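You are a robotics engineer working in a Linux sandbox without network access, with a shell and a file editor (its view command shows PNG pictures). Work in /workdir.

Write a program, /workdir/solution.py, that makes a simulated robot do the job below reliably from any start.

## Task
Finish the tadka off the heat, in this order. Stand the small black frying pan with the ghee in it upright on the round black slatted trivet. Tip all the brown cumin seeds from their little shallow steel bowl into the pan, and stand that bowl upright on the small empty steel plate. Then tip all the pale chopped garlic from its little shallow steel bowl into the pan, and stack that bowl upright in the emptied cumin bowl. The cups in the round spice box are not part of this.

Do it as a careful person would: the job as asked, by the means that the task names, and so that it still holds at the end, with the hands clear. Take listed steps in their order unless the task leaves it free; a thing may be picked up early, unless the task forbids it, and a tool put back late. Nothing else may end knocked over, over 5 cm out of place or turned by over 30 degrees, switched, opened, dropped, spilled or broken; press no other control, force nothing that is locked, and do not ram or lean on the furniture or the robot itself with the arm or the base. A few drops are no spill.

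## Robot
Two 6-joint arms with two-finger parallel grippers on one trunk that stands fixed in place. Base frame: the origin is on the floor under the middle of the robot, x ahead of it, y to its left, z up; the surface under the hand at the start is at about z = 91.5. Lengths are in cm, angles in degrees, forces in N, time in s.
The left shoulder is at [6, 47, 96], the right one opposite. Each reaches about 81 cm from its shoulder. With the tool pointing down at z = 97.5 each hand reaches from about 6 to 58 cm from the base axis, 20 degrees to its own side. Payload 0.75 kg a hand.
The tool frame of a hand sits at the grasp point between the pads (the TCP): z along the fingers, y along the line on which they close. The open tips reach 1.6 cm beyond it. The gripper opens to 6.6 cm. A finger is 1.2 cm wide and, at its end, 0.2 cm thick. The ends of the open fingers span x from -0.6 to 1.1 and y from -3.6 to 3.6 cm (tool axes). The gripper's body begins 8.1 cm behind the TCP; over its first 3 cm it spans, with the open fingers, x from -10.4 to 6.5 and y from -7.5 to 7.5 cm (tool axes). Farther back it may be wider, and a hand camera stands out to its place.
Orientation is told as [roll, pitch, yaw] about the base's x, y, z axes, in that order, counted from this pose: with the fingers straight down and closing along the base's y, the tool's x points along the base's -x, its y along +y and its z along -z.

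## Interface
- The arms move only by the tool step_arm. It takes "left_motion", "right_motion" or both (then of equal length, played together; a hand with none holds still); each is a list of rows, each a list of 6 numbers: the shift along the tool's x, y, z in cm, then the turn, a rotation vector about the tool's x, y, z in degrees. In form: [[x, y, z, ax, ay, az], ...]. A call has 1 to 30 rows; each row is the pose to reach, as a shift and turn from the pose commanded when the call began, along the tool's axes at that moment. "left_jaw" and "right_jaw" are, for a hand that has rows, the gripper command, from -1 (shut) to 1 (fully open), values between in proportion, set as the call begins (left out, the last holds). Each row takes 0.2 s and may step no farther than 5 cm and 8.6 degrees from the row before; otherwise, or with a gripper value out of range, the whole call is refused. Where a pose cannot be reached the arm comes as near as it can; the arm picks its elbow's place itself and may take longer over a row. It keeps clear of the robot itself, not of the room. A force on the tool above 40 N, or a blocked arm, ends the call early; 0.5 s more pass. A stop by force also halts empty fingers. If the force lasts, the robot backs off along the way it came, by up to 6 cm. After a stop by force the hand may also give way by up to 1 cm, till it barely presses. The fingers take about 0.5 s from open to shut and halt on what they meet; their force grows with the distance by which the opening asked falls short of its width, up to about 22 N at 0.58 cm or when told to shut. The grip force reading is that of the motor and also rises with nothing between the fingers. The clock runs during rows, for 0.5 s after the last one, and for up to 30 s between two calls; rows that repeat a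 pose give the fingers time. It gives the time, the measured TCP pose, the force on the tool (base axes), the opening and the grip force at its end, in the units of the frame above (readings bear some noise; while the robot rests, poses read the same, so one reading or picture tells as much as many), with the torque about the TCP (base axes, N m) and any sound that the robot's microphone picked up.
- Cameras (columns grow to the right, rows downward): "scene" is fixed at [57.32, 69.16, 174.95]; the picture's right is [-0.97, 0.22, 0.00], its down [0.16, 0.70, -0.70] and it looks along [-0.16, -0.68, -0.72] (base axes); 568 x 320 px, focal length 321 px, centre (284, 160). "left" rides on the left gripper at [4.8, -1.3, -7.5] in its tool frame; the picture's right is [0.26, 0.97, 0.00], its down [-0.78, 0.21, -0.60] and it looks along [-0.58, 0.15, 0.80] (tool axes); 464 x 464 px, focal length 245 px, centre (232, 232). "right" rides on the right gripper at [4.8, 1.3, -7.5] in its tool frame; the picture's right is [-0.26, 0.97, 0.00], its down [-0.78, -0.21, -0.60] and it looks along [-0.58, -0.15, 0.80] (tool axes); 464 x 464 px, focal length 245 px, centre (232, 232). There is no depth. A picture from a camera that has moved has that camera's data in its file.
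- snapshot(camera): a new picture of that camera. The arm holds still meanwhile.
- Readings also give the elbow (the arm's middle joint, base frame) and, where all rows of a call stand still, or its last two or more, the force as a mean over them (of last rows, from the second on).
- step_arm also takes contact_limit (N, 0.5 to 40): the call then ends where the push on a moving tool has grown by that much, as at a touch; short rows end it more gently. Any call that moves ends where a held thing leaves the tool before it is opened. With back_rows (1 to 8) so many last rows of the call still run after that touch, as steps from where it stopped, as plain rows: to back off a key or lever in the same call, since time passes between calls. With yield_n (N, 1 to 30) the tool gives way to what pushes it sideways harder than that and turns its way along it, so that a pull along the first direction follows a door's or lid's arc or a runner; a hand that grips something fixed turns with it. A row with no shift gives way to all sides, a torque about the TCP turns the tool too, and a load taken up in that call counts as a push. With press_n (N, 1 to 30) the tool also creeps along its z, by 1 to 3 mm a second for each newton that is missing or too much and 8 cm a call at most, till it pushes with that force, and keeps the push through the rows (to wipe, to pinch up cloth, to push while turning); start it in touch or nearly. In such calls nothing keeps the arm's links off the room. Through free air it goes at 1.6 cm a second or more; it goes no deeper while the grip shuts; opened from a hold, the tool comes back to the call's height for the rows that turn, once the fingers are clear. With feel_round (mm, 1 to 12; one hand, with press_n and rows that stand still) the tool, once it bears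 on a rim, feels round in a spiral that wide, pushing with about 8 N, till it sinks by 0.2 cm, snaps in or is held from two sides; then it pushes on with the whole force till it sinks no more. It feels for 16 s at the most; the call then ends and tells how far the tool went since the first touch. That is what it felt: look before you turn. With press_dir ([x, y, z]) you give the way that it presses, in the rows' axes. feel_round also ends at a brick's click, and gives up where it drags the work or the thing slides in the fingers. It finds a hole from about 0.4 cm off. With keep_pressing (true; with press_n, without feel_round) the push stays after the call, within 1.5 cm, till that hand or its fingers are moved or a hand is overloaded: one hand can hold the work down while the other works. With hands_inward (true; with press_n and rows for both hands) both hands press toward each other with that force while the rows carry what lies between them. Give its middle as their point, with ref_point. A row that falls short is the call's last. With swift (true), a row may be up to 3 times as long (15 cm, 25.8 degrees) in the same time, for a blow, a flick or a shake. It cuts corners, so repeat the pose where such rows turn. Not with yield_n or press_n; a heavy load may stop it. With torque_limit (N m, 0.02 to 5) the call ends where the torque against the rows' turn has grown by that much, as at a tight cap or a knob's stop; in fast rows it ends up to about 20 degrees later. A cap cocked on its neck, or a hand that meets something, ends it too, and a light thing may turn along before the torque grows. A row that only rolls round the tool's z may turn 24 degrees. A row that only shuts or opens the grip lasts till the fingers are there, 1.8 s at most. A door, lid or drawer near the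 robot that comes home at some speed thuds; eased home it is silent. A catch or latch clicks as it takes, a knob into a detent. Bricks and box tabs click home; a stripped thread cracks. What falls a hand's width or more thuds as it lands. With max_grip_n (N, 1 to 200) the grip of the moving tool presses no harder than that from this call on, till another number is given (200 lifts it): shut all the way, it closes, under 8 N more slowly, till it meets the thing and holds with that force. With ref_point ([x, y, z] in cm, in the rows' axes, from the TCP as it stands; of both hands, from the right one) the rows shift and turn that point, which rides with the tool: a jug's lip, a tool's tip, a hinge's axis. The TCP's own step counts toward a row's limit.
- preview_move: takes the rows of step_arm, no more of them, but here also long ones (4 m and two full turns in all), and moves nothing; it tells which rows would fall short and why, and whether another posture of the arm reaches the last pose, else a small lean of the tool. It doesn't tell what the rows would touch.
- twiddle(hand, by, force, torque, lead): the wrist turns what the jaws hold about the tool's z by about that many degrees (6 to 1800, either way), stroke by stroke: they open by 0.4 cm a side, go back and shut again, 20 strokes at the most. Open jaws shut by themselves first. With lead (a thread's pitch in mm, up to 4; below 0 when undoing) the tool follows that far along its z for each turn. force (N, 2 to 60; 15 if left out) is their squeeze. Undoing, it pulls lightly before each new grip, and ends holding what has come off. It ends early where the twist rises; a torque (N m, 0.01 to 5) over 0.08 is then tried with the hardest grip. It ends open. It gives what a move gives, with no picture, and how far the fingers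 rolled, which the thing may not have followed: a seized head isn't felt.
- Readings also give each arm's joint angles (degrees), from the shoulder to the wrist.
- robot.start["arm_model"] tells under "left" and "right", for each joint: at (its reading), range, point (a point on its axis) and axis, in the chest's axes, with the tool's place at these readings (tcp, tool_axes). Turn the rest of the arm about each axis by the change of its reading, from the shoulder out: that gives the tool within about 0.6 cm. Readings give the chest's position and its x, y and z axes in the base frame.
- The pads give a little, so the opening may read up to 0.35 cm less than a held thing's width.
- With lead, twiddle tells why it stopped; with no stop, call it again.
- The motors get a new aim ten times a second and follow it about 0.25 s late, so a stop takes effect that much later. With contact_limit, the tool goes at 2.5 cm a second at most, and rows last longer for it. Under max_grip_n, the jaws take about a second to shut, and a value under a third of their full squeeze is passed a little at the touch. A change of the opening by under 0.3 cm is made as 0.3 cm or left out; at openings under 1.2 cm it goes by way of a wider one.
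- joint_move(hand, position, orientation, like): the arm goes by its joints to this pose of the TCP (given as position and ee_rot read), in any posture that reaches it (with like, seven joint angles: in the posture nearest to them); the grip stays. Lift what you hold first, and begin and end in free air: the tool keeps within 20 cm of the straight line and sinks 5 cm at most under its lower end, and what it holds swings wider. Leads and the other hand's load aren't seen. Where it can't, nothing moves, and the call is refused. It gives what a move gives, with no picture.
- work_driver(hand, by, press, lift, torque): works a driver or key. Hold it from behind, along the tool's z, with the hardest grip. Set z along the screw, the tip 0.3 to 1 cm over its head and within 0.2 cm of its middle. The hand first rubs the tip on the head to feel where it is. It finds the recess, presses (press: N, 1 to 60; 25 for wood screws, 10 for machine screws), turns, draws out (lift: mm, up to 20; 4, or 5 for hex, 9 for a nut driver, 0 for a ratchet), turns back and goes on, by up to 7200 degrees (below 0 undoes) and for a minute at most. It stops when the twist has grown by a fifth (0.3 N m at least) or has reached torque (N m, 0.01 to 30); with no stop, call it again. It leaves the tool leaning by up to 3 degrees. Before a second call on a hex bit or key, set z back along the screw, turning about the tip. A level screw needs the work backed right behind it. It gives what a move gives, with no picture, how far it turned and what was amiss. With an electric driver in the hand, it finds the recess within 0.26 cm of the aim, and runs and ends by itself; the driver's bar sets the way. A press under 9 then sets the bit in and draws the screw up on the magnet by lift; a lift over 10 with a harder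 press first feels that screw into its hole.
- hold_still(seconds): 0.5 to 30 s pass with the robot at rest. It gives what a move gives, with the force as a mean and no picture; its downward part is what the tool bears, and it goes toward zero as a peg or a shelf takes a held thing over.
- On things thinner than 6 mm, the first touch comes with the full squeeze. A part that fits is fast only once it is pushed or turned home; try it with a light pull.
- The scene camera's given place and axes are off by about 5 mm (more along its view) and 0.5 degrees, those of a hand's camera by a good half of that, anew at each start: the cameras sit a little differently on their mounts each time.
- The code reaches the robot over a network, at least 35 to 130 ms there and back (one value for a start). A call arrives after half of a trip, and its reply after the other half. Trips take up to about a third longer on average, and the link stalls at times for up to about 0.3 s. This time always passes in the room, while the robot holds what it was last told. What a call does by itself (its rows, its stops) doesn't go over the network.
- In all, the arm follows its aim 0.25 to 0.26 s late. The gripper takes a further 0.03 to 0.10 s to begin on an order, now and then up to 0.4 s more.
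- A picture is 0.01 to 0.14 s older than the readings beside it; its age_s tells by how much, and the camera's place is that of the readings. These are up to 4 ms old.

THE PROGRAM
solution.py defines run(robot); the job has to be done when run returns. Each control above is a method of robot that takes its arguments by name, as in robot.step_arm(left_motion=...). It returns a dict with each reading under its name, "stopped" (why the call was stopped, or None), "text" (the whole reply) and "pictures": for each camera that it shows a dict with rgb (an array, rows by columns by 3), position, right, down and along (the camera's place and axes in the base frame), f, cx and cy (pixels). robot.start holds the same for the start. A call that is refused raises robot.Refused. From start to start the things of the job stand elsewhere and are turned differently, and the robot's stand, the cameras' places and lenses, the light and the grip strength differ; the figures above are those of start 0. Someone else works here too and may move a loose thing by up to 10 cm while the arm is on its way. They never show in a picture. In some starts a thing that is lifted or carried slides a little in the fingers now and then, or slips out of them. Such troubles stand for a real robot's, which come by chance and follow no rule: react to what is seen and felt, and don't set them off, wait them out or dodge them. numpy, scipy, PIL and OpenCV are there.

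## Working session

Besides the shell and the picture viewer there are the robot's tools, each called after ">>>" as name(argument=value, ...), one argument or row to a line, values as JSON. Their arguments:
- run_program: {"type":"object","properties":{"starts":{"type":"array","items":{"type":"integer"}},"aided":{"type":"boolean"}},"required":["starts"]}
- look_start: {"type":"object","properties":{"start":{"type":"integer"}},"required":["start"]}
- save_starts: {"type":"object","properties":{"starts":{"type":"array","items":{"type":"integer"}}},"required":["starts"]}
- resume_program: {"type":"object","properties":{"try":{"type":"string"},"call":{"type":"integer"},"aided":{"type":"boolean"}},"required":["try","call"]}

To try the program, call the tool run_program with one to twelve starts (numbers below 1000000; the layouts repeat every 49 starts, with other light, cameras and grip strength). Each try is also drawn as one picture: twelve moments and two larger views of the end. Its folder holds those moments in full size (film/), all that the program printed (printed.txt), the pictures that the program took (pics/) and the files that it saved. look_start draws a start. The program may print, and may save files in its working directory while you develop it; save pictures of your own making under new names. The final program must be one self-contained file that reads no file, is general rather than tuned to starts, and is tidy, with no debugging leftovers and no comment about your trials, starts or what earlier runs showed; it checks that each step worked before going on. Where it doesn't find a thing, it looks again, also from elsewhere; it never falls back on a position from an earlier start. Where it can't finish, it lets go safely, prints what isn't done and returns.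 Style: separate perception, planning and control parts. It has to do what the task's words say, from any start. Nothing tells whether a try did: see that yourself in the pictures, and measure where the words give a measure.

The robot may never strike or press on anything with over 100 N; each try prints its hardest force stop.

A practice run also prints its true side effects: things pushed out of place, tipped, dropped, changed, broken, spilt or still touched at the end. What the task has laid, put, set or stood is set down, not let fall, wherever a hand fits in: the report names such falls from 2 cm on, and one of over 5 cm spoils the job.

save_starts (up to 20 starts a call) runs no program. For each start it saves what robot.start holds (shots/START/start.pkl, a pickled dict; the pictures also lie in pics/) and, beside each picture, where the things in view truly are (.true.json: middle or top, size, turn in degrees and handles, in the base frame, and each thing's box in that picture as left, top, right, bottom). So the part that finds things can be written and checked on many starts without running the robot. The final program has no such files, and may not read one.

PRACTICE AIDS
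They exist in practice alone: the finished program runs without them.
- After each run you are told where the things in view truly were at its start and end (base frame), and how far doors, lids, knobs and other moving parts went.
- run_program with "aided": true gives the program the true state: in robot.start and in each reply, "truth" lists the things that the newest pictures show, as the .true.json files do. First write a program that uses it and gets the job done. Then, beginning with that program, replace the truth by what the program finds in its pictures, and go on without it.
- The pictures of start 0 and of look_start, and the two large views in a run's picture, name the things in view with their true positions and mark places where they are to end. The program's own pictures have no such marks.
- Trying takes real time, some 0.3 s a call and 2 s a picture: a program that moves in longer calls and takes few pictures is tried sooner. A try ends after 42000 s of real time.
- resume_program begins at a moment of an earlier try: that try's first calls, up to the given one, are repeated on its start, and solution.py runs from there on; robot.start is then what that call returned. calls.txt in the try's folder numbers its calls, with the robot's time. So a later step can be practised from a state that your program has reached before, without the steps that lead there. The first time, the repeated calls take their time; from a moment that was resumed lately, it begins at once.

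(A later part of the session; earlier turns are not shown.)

>>> run_program(
  starts=[3,5,8,13,14,20,24,27,29,33,36,39],
  aided=true,
)

```text
start 3: the program ran to its end; ended at 308 s after 205 calls; force stops 0; side effects: none; picture: runs/021_start3/film.png
truly, at the start (base frame, cm): small frying pan middle [62.2, 14.3, 95.7], turned 95.0 degrees; trivet middle [32.6, -7.2, 92.4], turned -98.0 degrees; cumin bowl middle [44.9, -34.3, 92.6], turned -158.0 degrees; chilli plate middle [30.5, -31.7, 92.3], turned 86.0 degrees; garlic bowl middle [44.8, 26.3, 92.6], turned 143.0 degrees; front left knob middle [53.1, 37.2, 93.2], turned to 0.0 degrees (shut 0.0, open 180.0); back left knob middle [53.1, 30.7, 93.2], turned to 0.0 degrees (shut 0.0, open 180.0); back right knob middle [53.1, 24.2, 93.2], turned to 0.0 degrees (shut 0.0, open 180.0); dal pot middle [66.5, 48.5, 97.6], turned -28.0 degrees; front left coil middle [66.5, 48.7, 92.8], turned to -0.0 degrees (shut 0.0, open 100.0); front right knob middle [53.1, 17.7, 93.2], turned to 0.0 degrees (shut 0.0, open 180.0); quarter teaspoon middle [56.0, -37.1, 91.6], turned -158.0 degrees; large drip bowl middle [66.5, 48.5, 90.8], turned -90.0 degrees
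truly, at the end (base frame, cm): small frying pan middle [30.6, -1.0, 95.8], turned 106.0 degrees; trivet middle [32.5, -7.2, 92.4], turned -97.0 degrees; cumin bowl middle [30.4, -31.1, 93.0], turned -131.0 degrees; chilli plate middle [30.5, -31.7, 92.3], turned 86.0 degrees; garlic bowl middle [30.4, -31.1, 94.7], turned 77.0 degrees; front left knob middle [53.1, 37.2, 93.2], turned to 0.0 degrees (shut 0.0, open 180.0); back left knob middle [53.1, 30.7, 93.2], turned to 0.0 degrees (shut 0.0, open 180.0); back right knob middle [53.1, 24.2, 93.2], turned to 0.0 degrees (shut 0.0, open 180.0); dal pot middle [66.5, 48.5, 97.6], turned -28.0 degrees; front left coil middle [66.5, 48.7, 92.8], turned to -0.0 degrees (shut 0.0, open 100.0); quarter teaspoon middle [56.0, -37.1, 91.6], turned -158.0 degrees; front right knob middle [53.1, 17.7, 93.2], turned to 0.0 degrees (shut 0.0, open 180.0); large drip bowl middle [66.5, 48.5, 90.8], turned -90.0 degrees
truly, parts that move: front left knob turns from 0 (shut) to 180 (open) degrees: 0 at the start, 0 to 0 on the way, 0 at the end; back left knob turns from 0 (shut) to 180 (open) degrees: 0 at the start, 0 to 0 on the way, 0 at the end; back right knob turns from 0 (shut) to 180 (open) degrees: 0 at the start, 0 to 0 on the way, 0 at the end; front left coil turns from 0 (shut) to 100 (open) degrees: -0 at the start, -0 to -0 on the way, -0 at the end; front right knob turns from 0 (shut) to 180 (open) degrees: 0 at the start, 0 to 0 on the way, 0 at the end; front right coil turns from 0 (shut) to 100 (open) degrees: -0 at the start, -0 to -0 on the way, -0 at the end; back right coil turns from 0 (shut) to 100 (open) degrees: -0 at the start, -0 to -0 on the way, -0 at the end; right pan cupboard door turns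 from 0 (shut) to 108 (open) degrees: 0 at the start, 0 to 0 on the way, 0 at the end

start 5: the program ran to its end; ended at 307 s after 202 calls; force stops 0; side effects: none; picture: runs/021_start5/film.png
truly, at the start (base frame, cm): small frying pan middle [62.2, 14.3, 95.7], turned 96.0 degrees; trivet middle [34.1, -1.4, 92.4], turned -62.0 degrees; cumin bowl middle [42.3, -39.1, 92.6], turned 86.0 degrees; chilli plate middle [30.6, -24.9, 92.3], turned 108.0 degrees; garlic bowl middle [31.1, 28.8, 92.6], turned -62.0 degrees; front left knob middle [53.1, 37.2, 93.2], turned to 0.0 degrees (shut 0.0, open 180.0); back left knob middle [53.1, 30.7, 93.2], turned to 0.0 degrees (shut 0.0, open 180.0); back right knob middle [53.1, 24.2, 93.2], turned to 0.0 degrees (shut 0.0, open 180.0); dal pot middle [66.5, 48.5, 97.6], turned -28.0 degrees; front left coil middle [66.5, 48.7, 92.8], turned to -0.0 degrees (shut 0.0, open 100.0); quarter teaspoon middle [56.0, -37.1, 91.6], turned -158.0 degrees; front right knob middle [53.1, 17.7, 93.2], turned to 0.0 degrees (shut 0.0, open 180.0); large drip bowl middle [66.5, 48.5, 90.8], turned -90.0 degrees
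truly, at the end (base frame, cm): small frying pan middle [32.9, 5.2, 95.8], turned 103.0 degrees; trivet middle [34.1, -1.4, 92.4], turned -62.0 degrees; cumin bowl middle [30.3, -25.0, 93.0], turned 123.0 degrees; chilli plate middle [30.6, -24.9, 92.3], turned 108.0 degrees; garlic bowl middle [30.4, -25.0, 94.7], turned -137.0 degrees; back left knob middle [53.1, 30.7, 93.2], turned to 0.0 degrees (shut 0.0, open 180.0); back right knob middle [53.1, 24.2, 93.2], turned to 0.0 degrees (shut 0.0, open 180.0); quarter teaspoon middle [56.0, -37.1, 91.6], turned -158.0 degrees; front right knob middle [53.1, 17.7, 93.2], turned to 0.0 degrees (shut 0.0, open 180.0)
truly, parts that move: front left knob turns from 0 (shut) to 180 (open) degrees: 0 at the start, 0 to 0 on the way, 0 at the end; back left knob turns from 0 (shut) to 180 (open) degrees: 0 at the start, 0 to 0 on the way, 0 at the end; back right knob turns from 0 (shut) to 180 (open) degrees: 0 at the start, 0 to 0 on the way, 0 at the end; front left coil turns from 0 (shut) to 100 (open) degrees: -0 at the start, -0 to -0 on the way, -0 at the end; front right knob turns from 0 (shut) to 180 (open) degrees: 0 at the start, 0 to 0 on the way, 0 at the end; front right coil turns from 0 (shut) to 100 (open) degrees: -0 at the start, -0 to -0 on the way, -0 at the end; back right coil turns from 0 (shut) to 100 (open) degrees: -0 at the start, -0 to -0 on the way, -0 at the end; top right drawer unit pan drawer slides from 0 (shut) to 475 (open) mm: 0 at the start, 0 to 0 on the way, 0 at the end
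Setback: the left arm was stopped: stopped in row 5 (left hand): the held thing left the tool; the commanded pose is now the measured one
Setback: the garlic bowl is not in the hand

start 8: the program ran to its end; ended at 307 s after 201 calls; force stops 0; side effects: none; picture: runs/021_start8/film.png
truly, at the start (base frame, cm): small frying pan middle [67.2, 19.3, 95.7], turned 96.0 degrees; trivet middle [38.0, -1.5, 92.4], turned 2.0 degrees; cumin bowl middle [41.9, -35.8, 92.6], turned -63.0 degrees; chilli plate middle [39.4, -22.1, 92.3], turned 8.0 degrees; garlic bowl middle [36.6, 21.4, 92.6], turned -61.0 degrees; front left knob middle [58.1, 42.2, 93.2], turned to 0.0 degrees (shut 0.0, open 180.0); back left knob middle [58.1, 35.7, 93.2], turned to 0.0 degrees (shut 0.0, open 180.0); garam masala cup middle [61.8, -55.1, 93.7], turned -90.0 degrees; back right knob middle [58.1, 29.2, 93.2], turned to 0.0 degrees (shut 0.0, open 180.0); measuring teaspoon middle [62.0, -37.1, 91.7], turned -152.0 degrees; quarter teaspoon middle [61.0, -32.1, 91.6], turned -158.0 degrees; ground coriander cup middle [66.1, -50.4, 93.7], turned -90.0 degrees; salt cup middle [63.7, -61.2, 93.7], turned -90.0 degrees; front right knob middle [58.1, 22.7, 93.2], turned to 0.0 degrees (shut 0.0, open 180.0); top right drawer unit pan drawer middle [50.1, -53.0, 77.8], slid to 0.0 (shut 0.0, open 47.5)
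truly, at the end (base frame, cm): small frying pan middle [40.6, 5.2, 95.8], turned 65.0 degrees; trivet middle [38.0, -1.5, 92.4], turned 2.0 degrees; cumin bowl middle [39.6, -22.1, 93.0], turned -34.0 degrees; chilli plate middle [39.4, -22.1, 92.3], turned 8.0 degrees; garlic bowl middle [39.6, -22.1, 94.8], turned -73.0 degrees; front left knob middle [58.1, 42.2, 93.2], turned to 0.0 degrees (shut 0.0, open 180.0); back left knob middle [58.1, 35.7, 93.2], turned to 0.0 degrees (shut 0.0, open 180.0); back right knob middle [58.1, 29.2, 93.2], turned to 0.0 degrees (shut 0.0, open 180.0); garam masala cup middle [61.8, -55.1, 93.7], turned -90.0 degrees; measuring teaspoon middle [62.0, -37.1, 91.7], turned -152.0 degrees; quarter teaspoon middle [61.0, -32.1, 91.6], turned -158.0 degrees; ground coriander cup middle [66.1, -50.4, 93.7], turned -90.0 degrees; front right knob middle [58.1, 22.7, 93.2], turned to 0.0 degrees (shut 0.0, open 180.0); salt cup middle [63.7, -61.2, 93.7], turned -90.0 degrees; top right drawer unit pan drawer middle [50.1, -53.0, 77.8], slid to 0.0 (shut 0.0, open 47.5)
truly, parts that move: front left knob turns from 0 (shut) to 180 (open) degrees: 0 at the start, 0 to 0 on the way, 0 at the end; back left knob turns from 0 (shut) to 180 (open) degrees: 0 at the start, 0 to 0 on the way, 0 at the end; back right knob turns from 0 (shut) to 180 (open) degrees: 0 at the start, 0 to 0 on the way, 0 at the end; front right knob turns from 0 (shut) to 180 (open) degrees: 0 at the start, 0 to 0 on the way, 0 at the end; top right drawer unit pan drawer slides from 0 (shut) to 475 (open) mm: 0 at the start, 0 to 0 on the way, 0 at the end; front right coil turns from 0 (shut) to 100 (open) degrees: -0 at the start, -0 to -0 on the way, -0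 at the end; back right coil turns from 0 (shut) to 100 (open) degrees: -0 at the start, -0 to -0 on the way, -0 at the end; front left coil turns from 0 (shut) to 100 (open) degrees: -0 at the start, -0 to -0 on the way, -0 at the end

start 13: the program ran to its end; ended at 369 s after 257 calls; force stops 1, the hardest at 40 N; side effects: none; picture: runs/021_start13/film.png
truly, at the start (base frame, cm): small frying pan middle [67.2, 19.3, 95.7], turned 96.0 degrees; trivet middle [44.3, 7.0, 92.4], turned 14.0 degrees; cumin bowl middle [50.2, -33.9, 92.6], turned 146.0 degrees; chilli plate middle [45.0, -16.7, 92.3], turned -144.0 degrees; garlic bowl middle [45.4, 26.1, 92.6], turned 24.0 degrees; front left knob middle [58.1, 42.2, 93.2], turned to 0.0 degrees (shut 0.0, open 180.0); back left knob middle [58.1, 35.7, 93.2], turned to 0.0 degrees (shut 0.0, open 180.0); garam masala cup middle [61.8, -55.1, 93.7], turned -90.0 degrees; back right knob middle [58.1, 29.2, 93.2], turned to 0.0 degrees (shut 0.0, open 180.0); measuring teaspoon middle [62.0, -37.1, 91.7], turned -152.0 degrees; quarter teaspoon middle [61.0, -32.1, 91.6], turned -158.0 degrees; ground coriander cup middle [66.1, -50.4, 93.7], turned -90.0 degrees; salt cup middle [63.7, -61.2, 93.7], turned -90.0 degrees; front right knob middle [58.1, 22.7, 93.2], turned to 0.0 degrees (shut 0.0, open 180.0); top right drawer unit pan drawer middle [50.1, -53.0, 77.8], slid to 0.0 (shut 0.0, open 47.5)
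truly, at the end (base frame, cm): small frying pan middle [41.6, 13.1, 95.8], turned 115.0 degrees; trivet middle [44.3, 7.0, 92.4], turned 14.0 degrees; cumin bowl middle [44.9, -16.6, 93.0], turned 169.0 degrees; chilli plate middle [45.0, -16.7, 92.3], turned -144.0 degrees; garlic bowl middle [44.8, -16.4, 94.7], turned -1.0 degrees; back left knob middle [58.1, 35.7, 93.2], turned to 0.0 degrees (shut 0.0, open 180.0); garam masala cup middle [61.8, -55.1, 93.7], turned -90.0 degrees; back right knob middle [58.1, 29.2, 93.2], turned to 0.0 degrees (shut 0.0, open 180.0); measuring teaspoon middle [62.0, -37.1, 91.7], turned -152.0 degrees; quarter teaspoon middle [61.0, -32.1, 91.6], turned -158.0 degrees; ground coriander cup middle [66.1, -50.4, 93.7], turned -90.0 degrees; salt cup middle [63.7, -61.2, 93.7], turned -90.0 degrees; front right knob middle [58.1, 22.7, 93.2], turned to 0.0 degrees (shut 0.0, open 180.0); top right drawer unit pan drawer middle [50.1, -53.0, 77.8], slid to 0.0 (shut 0.0, open 47.5)
truly, parts that move: front left knob turns from 0 (shut) to 180 (open) degrees: 0 at the start, 0 to 0 on the way, 0 at the end; back left knob turns from 0 (shut) to 180 (open) degrees: 0 at the start, 0 to 0 on the way, 0 at the end; back right knob turns from 0 (shut) to 180 (open) degrees: 0 at the start, 0 to 0 on the way, 0 at the end; front right knob turns from 0 (shut) to 180 (open) degrees: 0 at the start, 0 to 0 on the way, 0 at the end; top right drawer unit pan drawer slides from 0 (shut) to 475 (open) mm: 0 at the start, 0 to 0 on the way, 0 at the end; front right coil turns from 0 (shut) to 100 (open) degrees: -0 at the start, -0 to -0 on the way, -0 at the end; front left coil turns from 0 (shut) to 100 (open) degrees: -0 at the start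, -0 to -0 on the way, -0 at the end; back right coil turns from 0 (shut) to 100 (open) degrees: -0 at the start, -0 to -0 on the way, -0 at the end

start 14: the program ran to its end; ended at 321 s after 213 calls; force stops 0; side effects: none; picture: runs/021_start14/film.png
truly, at the start (base frame, cm): small frying pan middle [62.2, 24.3, 95.7], turned 96.0 degrees; trivet middle [31.3, 9.9, 92.4], turned 180.0 degrees; cumin bowl middle [40.3, -35.8, 92.6], turned -5.0 degrees; chilli plate middle [31.1, -10.5, 92.3], turned -9.0 degrees; garlic bowl middle [39.0, 34.3, 92.6], turned 56.0 degrees; front left knob middle [53.1, 47.2, 93.2], turned to 0.0 degrees (shut 0.0, open 180.0); back left knob middle [53.1, 40.7, 93.2], turned to 0.0 degrees (shut 0.0, open 180.0); back right knob middle [53.1, 34.2, 93.2], turned to 0.0 degrees (shut 0.0, open 180.0); garam masala cup middle [56.8, -50.1, 93.7], turned -90.0 degrees; front right knob middle [53.1, 27.7, 93.2], turned to 0.0 degrees (shut 0.0, open 180.0); salt cup middle [58.7, -56.2, 93.7], turned -90.0 degrees; ground coriander cup middle [61.1, -45.4, 93.7], turned -90.0 degrees; measuring teaspoon middle [57.0, -32.1, 91.7], turned -152.0 degrees; spare spice cup middle [63.0, -51.5, 93.7], turned -90.0 degrees; round spice box middle [63.0, -51.5, 94.3], turned -90.0 degrees; top right drawer unit pan drawer middle [45.1, -48.0, 77.8], slid to 0.0 (shut 0.0, open 47.5)
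truly, at the end (base frame, cm): small frying pan middle [30.1, 16.9, 95.8], turned 99.0 degrees; trivet middle [30.7, 9.9, 92.4], turned -177.0 degrees; cumin bowl middle [30.8, -10.6, 93.0], turned 44.0 degrees; chilli plate middle [31.1, -10.5, 92.3], turned -9.0 degrees; garlic bowl middle [30.8, -10.5, 94.7], turned -75.0 degrees; front left knob middle [53.1, 47.2, 93.2], turned to 0.0 degrees (shut 0.0, open 180.0); back left knob middle [53.1, 40.7, 93.2], turned to 0.0 degrees (shut 0.0, open 180.0); garam masala cup middle [56.8, -50.1, 93.7], turned -90.0 degrees; back right knob middle [53.1, 34.2, 93.2], turned to 0.0 degrees (shut 0.0, open 180.0); salt cup middle [58.7, -56.2, 93.7], turned -90.0 degrees; ground coriander cup middle [61.1, -45.4, 93.7], turned -90.0 degrees; front right knob middle [53.1, 27.7, 93.2], turned to 0.0 degrees (shut 0.0, open 180.0); measuring teaspoon middle [57.0, -32.1, 91.7], turned -152.0 degrees; spare spice cup middle [63.0, -51.5, 93.7], turned -90.0 degrees; round spice box middle [63.0, -51.5, 94.3], turned -90.0 degrees; top right drawer unit pan drawer middle [45.1, -48.0, 77.8], slid to 0.0 (shut 0.0, open 47.5)
truly, parts that move: front left knob turns from 0 (shut) to 180 (open) degrees: 0 at the start, 0 to 0 on the way, 0 at the end; back left knob turns from 0 (shut) to 180 (open) degrees: 0 at the start, 0 to 0 on the way, 0 at the end; back right knob turns from 0 (shut) to 180 (open) degrees: 0 at the start, 0 to 0 on the way, 0 at the end; front right knob turns from 0 (shut) to 180 (open) degrees: 0 at the start, 0 to 0 on the way, 0 at the end; top right drawer unit pan drawer slides from 0 (shut) to 475 (open) mm: 0 at the start, 0 to 0 on the way, 0 at the end; front right coil turns from 0 (shut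) to 100 (open) degrees: -0 at the start, -0 to -0 on the way, -0 at the end; front left coil turns from 0 (shut) to 100 (open) degrees: -0 at the start, -0 to -0 on the way, -0 at the end; back right coil turns from 0 (shut) to 100 (open) degrees: -0 at the start, -0 to -0 on the way, -0 at the end
Not done: set the stacked bowl level

start 20: the program ran to its end; ended at 287 s after 188 calls; force stops 0; side effects: none; picture: runs/021_start20/film.png
truly, at the start (base frame, cm): small frying pan middle [62.2, 34.3, 95.7], turned 96.0 degrees; trivet middle [31.8, 23.5, 92.4], turned 34.0 degrees; cumin bowl middle [39.0, -16.0, 92.6], turned -150.0 degrees; chilli plate middle [42.2, -0.9, 92.3], turned -178.0 degrees; garlic bowl middle [27.9, 41.9, 92.6], turned 28.0 degrees; garam masala cup middle [56.8, -40.1, 93.7], turned -90.0 degrees; salt cup middle [58.7, -46.2, 93.7], turned -90.0 degrees; front right knob middle [53.1, 37.7, 93.2], turned to 0.0 degrees (shut 0.0, open 180.0); back right knob middle [53.1, 44.2, 93.2], turned to 0.0 degrees (shut 0.0, open 180.0); ground coriander cup middle [61.1, -35.4, 93.7], turned -90.0 degrees; spare spice cup middle [63.0, -41.5, 93.7], turned -90.0 degrees; round spice box middle [63.0, -41.5, 94.3], turned -90.0 degrees; turmeric cup middle [64.9, -47.6, 93.7], turned -90.0 degrees; top right drawer unit pan drawer middle [45.1, -38.0, 77.8], slid to 0.0 (shut 0.0, open 47.5); back left knob middle [53.1, 50.7, 93.2], turned to 0.0 degrees (shut 0.0, open 180.0); front right coil middle [64.3, 26.5, 92.8], turned to -0.0 degrees (shut 0.0, open 100.0)
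truly, at the end (base frame, cm): small frying pan middle [34.8, 29.4, 95.8], turned 67.0 degrees; trivet middle [32.4, 23.2, 92.4], turned 30.0 degrees; cumin bowl middle [42.2, -0.5, 93.0], turned -128.0 degrees; chilli plate middle [42.2, -0.9, 92.3], turned -178.0 degrees; garlic bowl middle [42.2, -0.5, 94.6], turned -4.0 degrees; garam masala cup middle [56.8, -40.1, 93.7], turned -90.0 degrees; salt cup middle [58.7, -46.2, 93.7], turned -90.0 degrees; front right knob middle [53.1, 37.7, 93.2], turned to 0.0 degrees (shut 0.0, open 180.0); back right knob middle [53.1, 44.2, 93.2], turned to 0.0 degrees (shut 0.0, open 180.0); spare spice cup middle [63.0, -41.5, 93.7], turned -90.0 degrees; round spice box middle [63.0, -41.5, 94.3], turned -90.0 degrees; turmeric cup middle [64.9, -47.6, 93.7], turned -90.0 degrees; top right drawer unit pan drawer middle [45.1, -38.0, 77.8], slid to 0.0 (shut 0.0, open 47.5); back left knob middle [53.1, 50.7, 93.2], turned to 0.0 degrees (shut 0.0, open 180.0); front right coil middle [64.3, 26.5, 92.8], turned to -0.0 degrees (shut 0.0, open 100.0); measuring teaspoon middle [57.0, -22.1, 91.7], turned -152.0 degrees
truly, parts that move: front right knob turns from 0 (shut) to 180 (open) degrees: 0 at the start, 0 to 0 on the way, 0 at the end; back right knob turns from 0 (shut) to 180 (open) degrees: 0 at the start, 0 to 0 on the way, 0 at the end; top right drawer unit pan drawer slides from 0 (shut) to 475 (open) mm: 0 at the start, 0 to 0 on the way, 0 at the end; back left knob turns from 0 (shut) to 180 (open) degrees: 0 at the start, 0 to 0 on the way, 0 at the end; front right coil turns from 0 (shut) to 100 (open) degrees: -0 at the start, -0 to -0 on the way, -0 at the end; front left knob turns from 0 (shut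) to 180 (open) degrees: 0 at the start, 0 to 0 on the way, 0 at the end; back right coil turns from 0 (shut) to 100 (open) degrees: -0 at the start, -0 to -0 on the way, -0 at the end; front left coil turns from 0 (shut) to 100 (open) degrees: -0 at the start, -0 to -0 on the way, -0 at the end

start 24: the program ran to its end; ended at 508 s after 337 calls; force stops 10, the hardest at 40 N; side effects: none; picture: runs/021_start24/film.png
truly, at the start (base frame, cm): small frying pan middle [72.2, 24.3, 95.7], turned 96.0 degrees; trivet middle [43.6, 8.4, 92.4], turned -100.0 degrees; cumin bowl middle [48.9, -25.4, 92.6], turned 17.0 degrees; chilli plate middle [48.0, -11.0, 92.3], turned -90.0 degrees; garlic bowl middle [52.8, 24.2, 92.6], turned -25.0 degrees; front left knob middle [63.1, 47.2, 93.2], turned to 0.0 degrees (shut 0.0, open 180.0); back left knob middle [63.1, 40.7, 93.2], turned to 0.0 degrees (shut 0.0, open 180.0); back right knob middle [63.1, 34.2, 93.2], turned to 0.0 degrees (shut 0.0, open 180.0); garam masala cup middle [66.8, -50.1, 93.7], turned -90.0 degrees; front right knob middle [63.1, 27.7, 93.2], turned to 0.0 degrees (shut 0.0, open 180.0)
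truly, at the end (base frame, cm): small frying pan middle [40.0, 13.5, 95.8], turned 129.0 degrees; trivet middle [43.6, 8.4, 92.4], turned -99.0 degrees; cumin bowl middle [47.8, -11.0, 93.0], turned 47.0 degrees; chilli plate middle [48.0, -11.0, 92.3], turned -90.0 degrees; garlic bowl middle [47.8, -11.0, 94.6], turned -44.0 degrees; front left knob middle [63.1, 47.2, 93.2], turned to 0.0 degrees (shut 0.0, open 180.0); back left knob middle [63.1, 40.7, 93.2], turned to 0.0 degrees (shut 0.0, open 180.0); back right knob middle [63.1, 34.2, 93.2], turned to 0.0 degrees (shut 0.0, open 180.0); garam masala cup middle [66.8, -50.1, 93.7], turned -90.0 degrees
truly, parts that move: front left knob turns from 0 (shut) to 180 (open) degrees: 0 at the start, 0 to 0 on the way, 0 at the end; back left knob turns from 0 (shut) to 180 (open) degrees: 0 at the start, 0 to 0 on the way, 0 at the end; back right knob turns from 0 (shut) to 180 (open) degrees: 0 at the start, 0 to 0 on the way, 0 at the end; front right knob turns from 0 (shut) to 180 (open) degrees: 0 at the start, 0 to 0 on the way, 0 at the end; front right coil turns from 0 (shut) to 100 (open) degrees: -0 at the start, -0 to -0 on the way, -0 at the end; back right coil turns from 0 (shut) to 100 (open) degrees: -0 at the start, -0 to -0 on the way, -0 at the end; front left coil turns from 0 (shut) to 100 (open) degrees: -0 at the start, -0 to -0 on the way, -0 at the end; right pan cupboard door turns from 0 (shut) to 108 (open) degrees: 0 at the start, 0 to 0 on the way, 0 at the end
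Setback: the pan is not where it was
Setback: the left arm was stopped: stopped in row 5 (left hand): the force on the tool passed its limit at 40 N (the readings are from after the stop); the commanded pose is now the measured one
Setback: the pan is not where it was
Setback: the left arm was stopped: stopped in row 3 (left hand): the force on the tool passed its limit at 40 N (the readings are from after the stop); the commanded pose is now the measured one

start 27: the program ran to its end; ended at 267 s after 179 calls; force stops 3, the hardest at 40 N; side effects: none; picture: runs/021_start27/film.png
truly, at the start (base frame, cm): small frying pan middle [67.2, 19.3, 95.7], turned 96.0 degrees; trivet middle [38.5, 3.5, 92.4], turned 176.0 degrees; cumin bowl middle [49.2, -30.4, 92.6], turned 107.0 degrees; chilli plate middle [37.3, -14.4, 92.3], turned 180.0 degrees; garlic bowl middle [48.7, 22.7, 92.6], turned -113.0 degrees; front left knob middle [58.1, 42.2, 93.2], turned to 0.0 degrees (shut 0.0, open 180.0); back left knob middle [58.1, 35.7, 93.2], turned to 0.0 degrees (shut 0.0, open 180.0); garam masala cup middle [61.8, -55.1, 93.7], turned -90.0 degrees; back right knob middle [58.1, 29.2, 93.2], turned to 0.0 degrees (shut 0.0, open 180.0); measuring teaspoon middle [62.0, -37.1, 91.7], turned -152.0 degrees; quarter teaspoon middle [61.0, -32.1, 91.6], turned -158.0 degrees; ground coriander cup middle [66.1, -50.4, 93.7], turned -90.0 degrees; salt cup middle [63.7, -61.2, 93.7], turned -90.0 degrees; top right drawer unit pan drawer middle [50.1, -53.0, 77.8], slid to 0.0 (shut 0.0, open 47.5); front right knob middle [58.1, 22.7, 93.2], turned to 0.0 degrees (shut 0.0, open 180.0)
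truly, at the end (base frame, cm): small frying pan middle [35.6, 9.6, 95.8], turned 117.0 degrees; trivet middle [38.5, 3.5, 92.4], turned 176.0 degrees; cumin bowl middle [37.2, -14.2, 93.0], turned 135.0 degrees; chilli plate middle [37.3, -14.4, 92.3], turned 180.0 degrees; garlic bowl middle [37.1, -14.2, 94.7], turned -123.0 degrees; back left knob middle [58.1, 35.7, 93.2], turned to 0.0 degrees (shut 0.0, open 180.0); garam masala cup middle [61.8, -55.1, 93.7], turned -90.0 degrees; back right knob middle [58.1, 29.2, 93.2], turned to 0.0 degrees (shut 0.0, open 180.0); measuring teaspoon middle [62.0, -37.1, 91.7], turned -152.0 degrees; quarter teaspoon middle [61.0, -32.1, 91.6], turned -158.0 degrees; ground coriander cup middle [66.1, -50.4, 93.7], turned -90.0 degrees; salt cup middle [63.7, -61.2, 93.7], turned -90.0 degrees; top right drawer unit pan drawer middle [50.1, -53.0, 77.8], slid to 0.0 (shut 0.0, open 47.5); front right knob middle [58.1, 22.7, 93.2], turned to 0.0 degrees (shut 0.0, open 180.0); spare spice cup middle [68.0, -56.5, 93.7], turned -90.0 degrees
truly, parts that move: front left knob turns from 0 (shut) to 180 (open) degrees: 0 at the start, 0 to 0 on the way, 0 at the end; back left knob turns from 0 (shut) to 180 (open) degrees: 0 at the start, 0 to 0 on the way, 0 at the end; back right knob turns from 0 (shut) to 180 (open) degrees: 0 at the start, 0 to 0 on the way, 0 at the end; top right drawer unit pan drawer slides from 0 (shut) to 475 (open) mm: 0 at the start, 0 to 0 on the way, 0 at the end; front right knob turns from 0 (shut) to 180 (open) degrees: 0 at the start, 0 to 0 on the way, 0 at the end; front right coil turns from 0 (shut) to 100 (open) degrees: -0 at the start, -0 to -0 on the way, -0 at the end; back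 right coil turns from 0 (shut) to 100 (open) degrees: -0 at the start, -0 to -0 on the way, -0 at the end; front left coil turns from 0 (shut) to 100 (open) degrees: -0 at the start, -0 to -0 on the way, -0 at the end

start 29: the program ran to its end; ended at 413 s after 274 calls; force stops 7, the hardest at 40 N; side effects: none; picture: runs/021_start29/film.png
truly, at the start (base frame, cm): small frying pan middle [72.2, 24.3, 95.7], turned 95.0 degrees; trivet middle [42.3, 2.7, 92.4], turned -90.0 degrees; cumin bowl middle [54.9, -35.4, 92.6], turned -24.0 degrees; chilli plate middle [43.2, -19.8, 92.3], turned 80.0 degrees; garlic bowl middle [39.8, 28.8, 92.6], turned -70.0 degrees; front left knob middle [63.1, 47.2, 93.2], turned to 0.0 degrees (shut 0.0, open 180.0); back left knob middle [63.1, 40.7, 93.2], turned to 0.0 degrees (shut 0.0, open 180.0); back right knob middle [63.1, 34.2, 93.2], turned to 0.0 degrees (shut 0.0, open 180.0); front right knob middle [63.1, 27.7, 93.2], turned to 0.0 degrees (shut 0.0, open 180.0)
truly, at the end (base frame, cm): small frying pan middle [39.1, 8.6, 95.8], turned 121.0 degrees; trivet middle [42.3, 2.7, 92.4], turned -90.0 degrees; cumin bowl middle [43.7, -19.4, 93.0], turned -5.0 degrees; chilli plate middle [43.2, -19.8, 92.3], turned 80.0 degrees; garlic bowl middle [43.7, -19.3, 94.6], turned -97.0 degrees; front left knob middle [63.1, 47.2, 93.2], turned to 0.0 degrees (shut 0.0, open 180.0); back left knob middle [63.1, 40.7, 93.2], turned to 0.0 degrees (shut 0.0, open 180.0); back right knob middle [63.1, 34.2, 93.2], turned to 0.0 degrees (shut 0.0, open 180.0)
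truly, parts that move: front left knob turns from 0 (shut) to 180 (open) degrees: 0 at the start, 0 to 0 on the way, 0 at the end; back left knob turns from 0 (shut) to 180 (open) degrees: 0 at the start, 0 to 0 on the way, 0 at the end; back right knob turns from 0 (shut) to 180 (open) degrees: 0 at the start, 0 to 0 on the way, 0 at the end; front right knob turns from 0 (shut) to 180 (open) degrees: 0 at the start, 0 to 0 on the way, 0 at the end; front right coil turns from 0 (shut) to 100 (open) degrees: -0 at the start, -0 to -0 on the way, -0 at the end; back right coil turns from 0 (shut) to 100 (open) degrees: -0 at the start, -0 to -0 on the way, -0 at the end; front left coil turns from 0 (shut) to 100 (open) degrees: -0 at the start, -0 to -0 on the way, -0 at the end; right pan cupboard door turns from 0 (shut) to 108 (open) degrees: 0 at the start, 0 to 0 on the way, 0 at the end
Setback: the left arm was stopped: stopped in row 6 (left hand): the force on the tool passed its limit at 40 N (the readings are from after the stop); the commanded pose is now the measured one

start 33: the program ran to its end; ended at 436 s after 299 calls; force stops 0; side effects: none; picture: runs/021_start33/film.png
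truly, at the start (base frame, cm): small frying pan middle [72.2, 24.3, 95.7], turned 96.0 degrees; trivet middle [48.2, 11.4, 92.4], turned 5.0 degrees; cumin bowl middle [43.9, -27.9, 92.6], turned 123.0 degrees; chilli plate middle [49.0, -11.2, 92.3], turned 163.0 degrees; garlic bowl middle [51.2, 28.7, 92.6], turned -24.0 degrees; front left knob middle [63.1, 47.2, 93.2], turned to 0.0 degrees (shut 0.0, open 180.0); back left knob middle [63.1, 40.7, 93.2], turned to 0.0 degrees (shut 0.0, open 180.0); back right knob middle [63.1, 34.2, 93.2], turned to 0.0 degrees (shut 0.0, open 180.0); garam masala cup middle [66.8, -50.1, 93.7], turned -90.0 degrees; front right knob middle [63.1, 27.7, 93.2], turned to 0.0 degrees (shut 0.0, open 180.0)
truly, at the end (base frame, cm): small frying pan middle [44.4, 16.6, 95.8], turned 127.0 degrees; trivet middle [48.2, 11.4, 92.4], turned 5.0 degrees; cumin bowl middle [49.2, -10.8, 93.0], turned 150.0 degrees; chilli plate middle [49.0, -11.2, 92.3], turned 163.0 degrees; garlic bowl middle [49.2, -10.9, 94.7], turned -31.0 degrees; front left knob middle [63.1, 47.2, 93.2], turned to 0.0 degrees (shut 0.0, open 180.0); back left knob middle [63.1, 40.7, 93.2], turned to 0.0 degrees (shut 0.0, open 180.0); back right knob middle [63.1, 34.2, 93.2], turned to 0.0 degrees (shut 0.0, open 180.0); garam masala cup middle [66.8, -50.1, 93.7], turned -90.0 degrees; front right knob middle [63.1, 27.7, 93.2], turned to 0.0 degrees (shut 0.0, open 180.0)
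truly, parts that move: front left knob turns from 0 (shut) to 180 (open) degrees: 0 at the start, 0 to 0 on the way, 0 at the end; back left knob turns from 0 (shut) to 180 (open) degrees: 0 at the start, 0 to 0 on the way, 0 at the end; back right knob turns from 0 (shut) to 180 (open) degrees: 0 at the start, 0 to 0 on the way, 0 at the end; front right knob turns from 0 (shut) to 180 (open) degrees: 0 at the start, 0 to 0 on the way, 0 at the end; front right coil turns from 0 (shut) to 100 (open) degrees: -0 at the start, -0 to -0 on the way, -0 at the end; back right coil turns from 0 (shut) to 100 (open) degrees: -0 at the start, -0 to -0 on the way, -0 at the end; front left coil turns from 0 (shut) to 100 (open) degrees: -0 at the start, -0 to -0 on the way, -0 at the end; right pan cupboard door turns from 0 (shut) to 108 (open) degrees: 0 at the start, 0 to 0 on the way, 0 at the end
Not done: set the stacked bowl level

start 36: the program ran to its end; ended at 303 s after 201 calls; force stops 0; side effects: none; picture: runs/021_start36/film.png
truly, at the start (base frame, cm): small frying pan middle [67.2, 19.3, 95.7], turned 96.0 degrees; trivet middle [38.5, 5.2, 92.4], turned 26.0 degrees; cumin bowl middle [48.9, -40.0, 92.6], turned -6.0 degrees; chilli plate middle [36.6, -17.9, 92.3], turned 84.0 degrees; garlic bowl middle [41.8, 38.1, 92.6], turned -74.0 degrees; front left knob middle [58.1, 42.2, 93.2], turned to 0.0 degrees (shut 0.0, open 180.0); back left knob middle [58.1, 35.7, 93.2], turned to 0.0 degrees (shut 0.0, open 180.0); garam masala cup middle [61.8, -55.1, 93.7], turned -90.0 degrees; back right knob middle [58.1, 29.2, 93.2], turned to 0.0 degrees (shut 0.0, open 180.0); measuring teaspoon middle [62.0, -37.1, 91.7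], turned -152.0 degrees; quarter teaspoon middle [61.0, -32.1, 91.6], turned -158.0 degrees; ground coriander cup middle [66.1, -50.4, 93.7], turned -90.0 degrees; salt cup middle [63.7, -61.2, 93.7], turned -90.0 degrees; top right drawer unit pan drawer middle [50.1, -53.0, 77.8], slid to 0.0 (shut 0.0, open 47.5); front right knob middle [58.1, 22.7, 93.2], turned to 0.0 degrees (shut 0.0, open 180.0)
truly, at the end (base frame, cm): small frying pan middle [35.3, 11.6, 95.8], turned 116.0 degrees; trivet middle [38.5, 5.2, 92.4], turned 26.0 degrees; cumin bowl middle [37.0, -17.7, 93.0], turned 36.0 degrees; chilli plate middle [36.6, -17.9, 92.3], turned 84.0 degrees; garlic bowl middle [37.0, -17.8, 94.6], turned -119.0 degrees; front left knob middle [58.1, 42.2, 93.2], turned to 0.0 degrees (shut 0.0, open 180.0); back left knob middle [58.1, 35.7, 93.2], turned to 0.0 degrees (shut 0.0, open 180.0); garam masala cup middle [61.8, -55.1, 93.7], turned -90.0 degrees; back right knob middle [58.1, 29.2, 93.2], turned to 0.0 degrees (shut 0.0, open 180.0); measuring teaspoon middle [62.0, -37.1, 91.7], turned -152.0 degrees; quarter teaspoon middle [61.0, -32.1, 91.6], turned -158.0 degrees; ground coriander cup middle [66.1, -50.4, 93.7], turned -90.0 degrees; salt cup middle [63.7, -61.2, 93.7], turned -90.0 degrees; front right knob middle [58.1, 22.7, 93.2], turned to 0.0 degrees (shut 0.0, open 180.0); top right drawer unit pan drawer middle [50.1, -53.0, 77.8], slid to 0.0 (shut 0.0, open 47.5)
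truly, parts that move: front left knob turns from 0 (shut) to 180 (open) degrees: 0 at the start, 0 to 0 on the way, 0 at the end; back left knob turns from 0 (shut) to 180 (open) degrees: 0 at the start, 0 to 0 on the way, 0 at the end; back right knob turns from 0 (shut) to 180 (open) degrees: 0 at the start, 0 to 0 on the way, 0 at the end; top right drawer unit pan drawer slides from 0 (shut) to 475 (open) mm: 0 at the start, 0 to 0 on the way, 0 at the end; front right knob turns from 0 (shut) to 180 (open) degrees: 0 at the start, 0 to 0 on the way, 0 at the end; front right coil turns from 0 (shut) to 100 (open) degrees: -0 at the start, -0 to -0 on the way, -0 at the end; back right coil turns from 0 (shut) to 100 (open) degrees: -0 at the start, -0 to -0 on the way, -0 at the end; front left coil turns from 0 (shut) to 100 (open) degrees: -0 at the start, -0 to -0 on the way, -0 at the end

start 39: the program ran to its end; ended at 279 s after 196 calls; force stops 0; side effects: none; picture: runs/021_start39/film.png
truly, at the start (base frame, cm): small frying pan middle [62.2, 34.3, 95.7], turned 96.0 degrees; trivet middle [36.9, 18.4, 92.4], turned 91.0 degrees; cumin bowl middle [38.2, -21.8, 92.6], turned 131.0 degrees; chilli plate middle [40.7, -2.3, 92.3], turned 65.0 degrees; garlic bowl middle [35.5, 33.7, 92.6], turned 118.0 degrees; garam masala cup middle [56.8, -40.1, 93.7], turned -90.0 degrees; salt cup middle [58.7, -46.2, 93.7], turned -90.0 degrees; ground coriander cup middle [61.1, -35.4, 93.7], turned -90.0 degrees; spare spice cup middle [63.0, -41.5, 93.7], turned -90.0 degrees; round spice box middle [63.0, -41.5, 94.3], turned -90.0 degrees; front right knob middle [53.1, 37.7, 93.2], turned to 0.0 degrees (shut 0.0,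 open 180.0); turmeric cup middle [64.9, -47.6, 93.7], turned -90.0 degrees; top right drawer unit pan drawer middle [45.1, -38.0, 77.8], slid to 0.0 (shut 0.0, open 47.5); back right knob middle [53.1, 44.2, 93.2], turned to 0.0 degrees (shut 0.0, open 180.0); measuring teaspoon middle [57.0, -22.1, 91.7], turned -152.0 degrees; peppercorns cup middle [67.3, -36.8, 93.7], turned -90.0 degrees
truly, at the end (base frame, cm): small frying pan middle [32.8, 23.8, 95.8], turned 123.0 degrees; trivet middle [36.8, 18.4, 92.4], turned 92.0 degrees; cumin bowl middle [40.6, -2.2, 93.0], turned 161.0 degrees; chilli plate middle [40.7, -2.3, 92.3], turned 65.0 degrees; garlic bowl middle [40.6, -2.3, 94.7], turned 77.0 degrees; garam masala cup middle [56.8, -40.1, 93.7], turned -90.0 degrees; salt cup middle [58.7, -46.2, 93.7], turned -90.0 degrees; ground coriander cup middle [61.1, -35.4, 93.7], turned -90.0 degrees; front right knob middle [53.1, 37.7, 93.2], turned to 0.0 degrees (shut 0.0, open 180.0); spare spice cup middle [63.0, -41.5, 93.7], turned -90.0 degrees; round spice box middle [63.0, -41.5, 94.3], turned -90.0 degrees; turmeric cup middle [64.9, -47.6, 93.7], turned -90.0 degrees; top right drawer unit pan drawer middle [45.1, -38.0, 77.8], slid to 0.0 (shut 0.0, open 47.5); back right knob middle [53.1, 44.2, 93.2], turned to 0.0 degrees (shut 0.0, open 180.0)
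truly, parts that move: front right knob turns from 0 (shut) to 180 (open) degrees: 0 at the start, 0 to 0 on the way, 0 at the end; top right drawer unit pan drawer slides from 0 (shut) to 475 (open) mm: 0 at the start, 0 to 0 on the way, 0 at the end; back right knob turns from 0 (shut) to 180 (open) degrees: 0 at the start, 0 to 0 on the way, 0 at the end; front right coil turns from 0 (shut) to 100 (open) degrees: -0 at the start, -0 to -0 on the way, -0 at the end; back left knob turns from 0 (shut) to 180 (open) degrees: 0 at the start, 0 to 0 on the way, 0 at the end; back right coil turns from 0 (shut) to 100 (open) degrees: -0 at the start, -0 to -0 on the way, -0 at the end; front left knob turns from 0 (shut) to 180 (open) degrees: 0 at the start, 0 to 0 on the way, 0 at the end; front left coil turns from 0 (shut) to 100 (open) degrees: -0 at the start, -0 to -0 on the way, -0 at the end
```

```bash
cd /workdir; ls -ld --time-style=full-iso runs/021*/dev.txt | awk '{printf "%s %s  ",substr($7,1,5),substr($9,15,2)}'; echo; for s in 3 5 8 13 14 20 24 27 29 33 36 39; do echo "== $s $(grep -c press_level runs/021_start$s/dev.txt) presses"; grep "lean #" runs/021_start$s/dev.txt | sed 's/true \[.*\] yaw [-0-9.]*//; s/off \[[^]]*\]//' | cut -c1-100; done
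```

```text
03:22 13  03:15 14  02:24 20  03:38 24  02:17 27  03:34 29  03:00 3/  03:33 33  03:02 36  02:18 39  03:15 5/  03:05 8/  
== 3 0 presses
  lean #44 11 to 155  match [1.37, 0.74, 1.02]  tilt 10
== 5 0 presses
  lean #45 8 to 177  match [1.43, 0.96, 1.17]  tilt 9
== 8 0 presses
  lean #44 9 to 162  match [1.32, 0.98, 1.14]  tilt 10
== 13 2 presses
  lean #44 16 to -44  match [1.34, 0.92, 0.95]  tilt 16
  lean #50 12 to -48  match [1.25, 0.86, 1.45]  tilt 10
  lean #56 9 to -41  match [1.16, 1.0, 1.39]  tilt 6
== 14 2 presses
  lean #38 21 to -84  match [1.28, 1.06, 0.75]  tilt 18
  lean #44 21 to -82  match [1.26, 1.11, 0.9]  tilt 18
  lean #50 18 to -79  match [1.38, 1.03, 0.85]  tilt 17
== 20 0 presses
  lean #41 6 to -151  match [1.15, 0.94, 1.1]  tilt 8
== 24 2 presses
  lean #67 15 to 16  match [1.08, 0.74, 1.01]  tilt 10
  lean #73 12 to 27  match [1.04, 1.01, 0.72]  tilt 10
  lean #79 11 to 23  match [1.09, 1.04, 0.69]  tilt 10
== 27 0 presses
  lean #38 10 to 6  match [1.14, 1.05, 0.76]  tilt 6
== 29 2 presses
  lean #50 12 to -113  match [1.35, 0.75, 1.22]  tilt 9
  lean #56 12 to -99  match [1.33, 0.96, 1.11]  tilt 9
  lean #62 10 to -104  match [1.37, 0.79, 1.26]  tilt 9
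== 33 2 presses
  lean #56 18 to 43  match [1.37, 0.98, 1.24]  tilt 15
  lean #62 18 to 40  match [1.26, 1.03, 0.99]  tilt 15
  lean #68 18 to 37  match [1.26, 1.02, 1.03]  tilt 15
== 36 0 presses
  lean #44 11 to 59  match [1.25, 0.65, 1.0]  tilt 9
== 39 0 presses
  lean #41 10 to 79  match [1.23, 1.28, 0.91]  tilt 8
```

```bash
cd /workdir; for s in 3 5 8 13 14 20 24 27 29 33 36 39; do echo "== $s"; awk '/put garlic/{f=1} f' runs/021_start$s/dev.txt | grep -B0 "shut gap\|lowered to\|release\|ends" | tail -n +1 | awk '/press/{exit} {print}' | sed 's/ends p.* g /ends g /; s/yaw [-0-9.]* //g; s/  */ /g' | grep -v "shut gap 0.0$" | tail -7 | tr '\n' '|' | cut -c1-330; echo; done
```

```text
== 3
 shut gap 0.55| shut gap 0.44| shut gap 0.33|--| lowered to [-0.09 -0.09 -0.18]| release true [ 30.4 -31.1 95.7] tilt 10| ends g [ 30.4 -31.1 95.8] tilt 10|

== 5
 shut gap 0.53| shut gap 0.41| shut gap 0.34|--| lowered to [-0.05 -0.07 -0.16]| release true [ 30.4 -25. 95.8] tilt 9| ends g [ 30.4 -25. 95.8] tilt 9|

== 8
 shut gap 0.44| shut gap 0.41| shut gap 0.3|--| lowered to [-0.03 -0.21 -0.17]| release true [ 39.7 -22.1 95.8] tilt 10| ends g [ 39.6 -22.1 95.9] tilt 10|

== 13
 lowered to [-0.03 0.09 -0.09]| release true [ 44.6 -16.6 96. ] tilt 8| ends g [ 44.8 -16.5 95.8] tilt 16|--| lowered to [-0.26 -0.18 0.03]|--| lowered to [-0.07 -0.08 -0.06]|

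== 14
 lowered to [ 0.12 0.08 -0.17]| release true [ 30.8 -10.3 96.4] tilt 6| ends g [ 30.8 -10.4 95.8] tilt 18|--| lowered to [-0.13 0.27 -0.24]|--| lowered to [-0.18 0.17 -0.11]|

== 20
 lowered to [0.06 0.18 0.01]| release true [42.3 -0.6 95.8] tilt 5| ends g [42.2 -0.5 95.7] tilt 8|

== 24
 lowered to [-0.09 -0.05 -0.13]| release true [ 47.6 -11.1 95.9] tilt 3| ends g [ 47.8 -11. 95.8] tilt 10|--| lowered to [-0.09 0.14 -0.15]|--| lowered to [-0.22 -0.2 -0.13]|

== 27
 lowered to [-0.29 0.15 0.05]| release true [ 37. -14.2 95.9] tilt 2|--| ends g [ 37.1 -14.2 95.8] tilt 6|

== 29
 lowered to [-0.07 0.08 -0.03]| release true [ 43.5 -19.2 95.9] tilt 3| ends g [ 43.7 -19.4 95.8] tilt 9|--| lowered to [-0.12 -0.09 -0.09]|--| lowered to [ 0. -0.02 -0.11]|

== 33
 lowered to [-0.21 -0.12 -0.11]| release true [ 48.9 -11.1 95.9] tilt 2| ends g [ 49.2 -10.9 95.8] tilt 15|--| lowered to [-0.12 -0.1 -0.07]|--| lowered to [-0.16 0.01 -0.08]|

== 36
 shut gap 0.52| shut gap 0.41| shut gap 0.26|--| lowered to [-0.05 -0.14 -0.2 ]| release true [ 36.9 -17.9 95.9] tilt 2| ends g [ 37. -17.8 95.7] tilt 9|

== 39
 lowered to [-0.01 -0.08 -0.06]| release true [40.4 -2.3 95.9] tilt 7| ends g [40.6 -2.3 95.8] tilt 8|
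```

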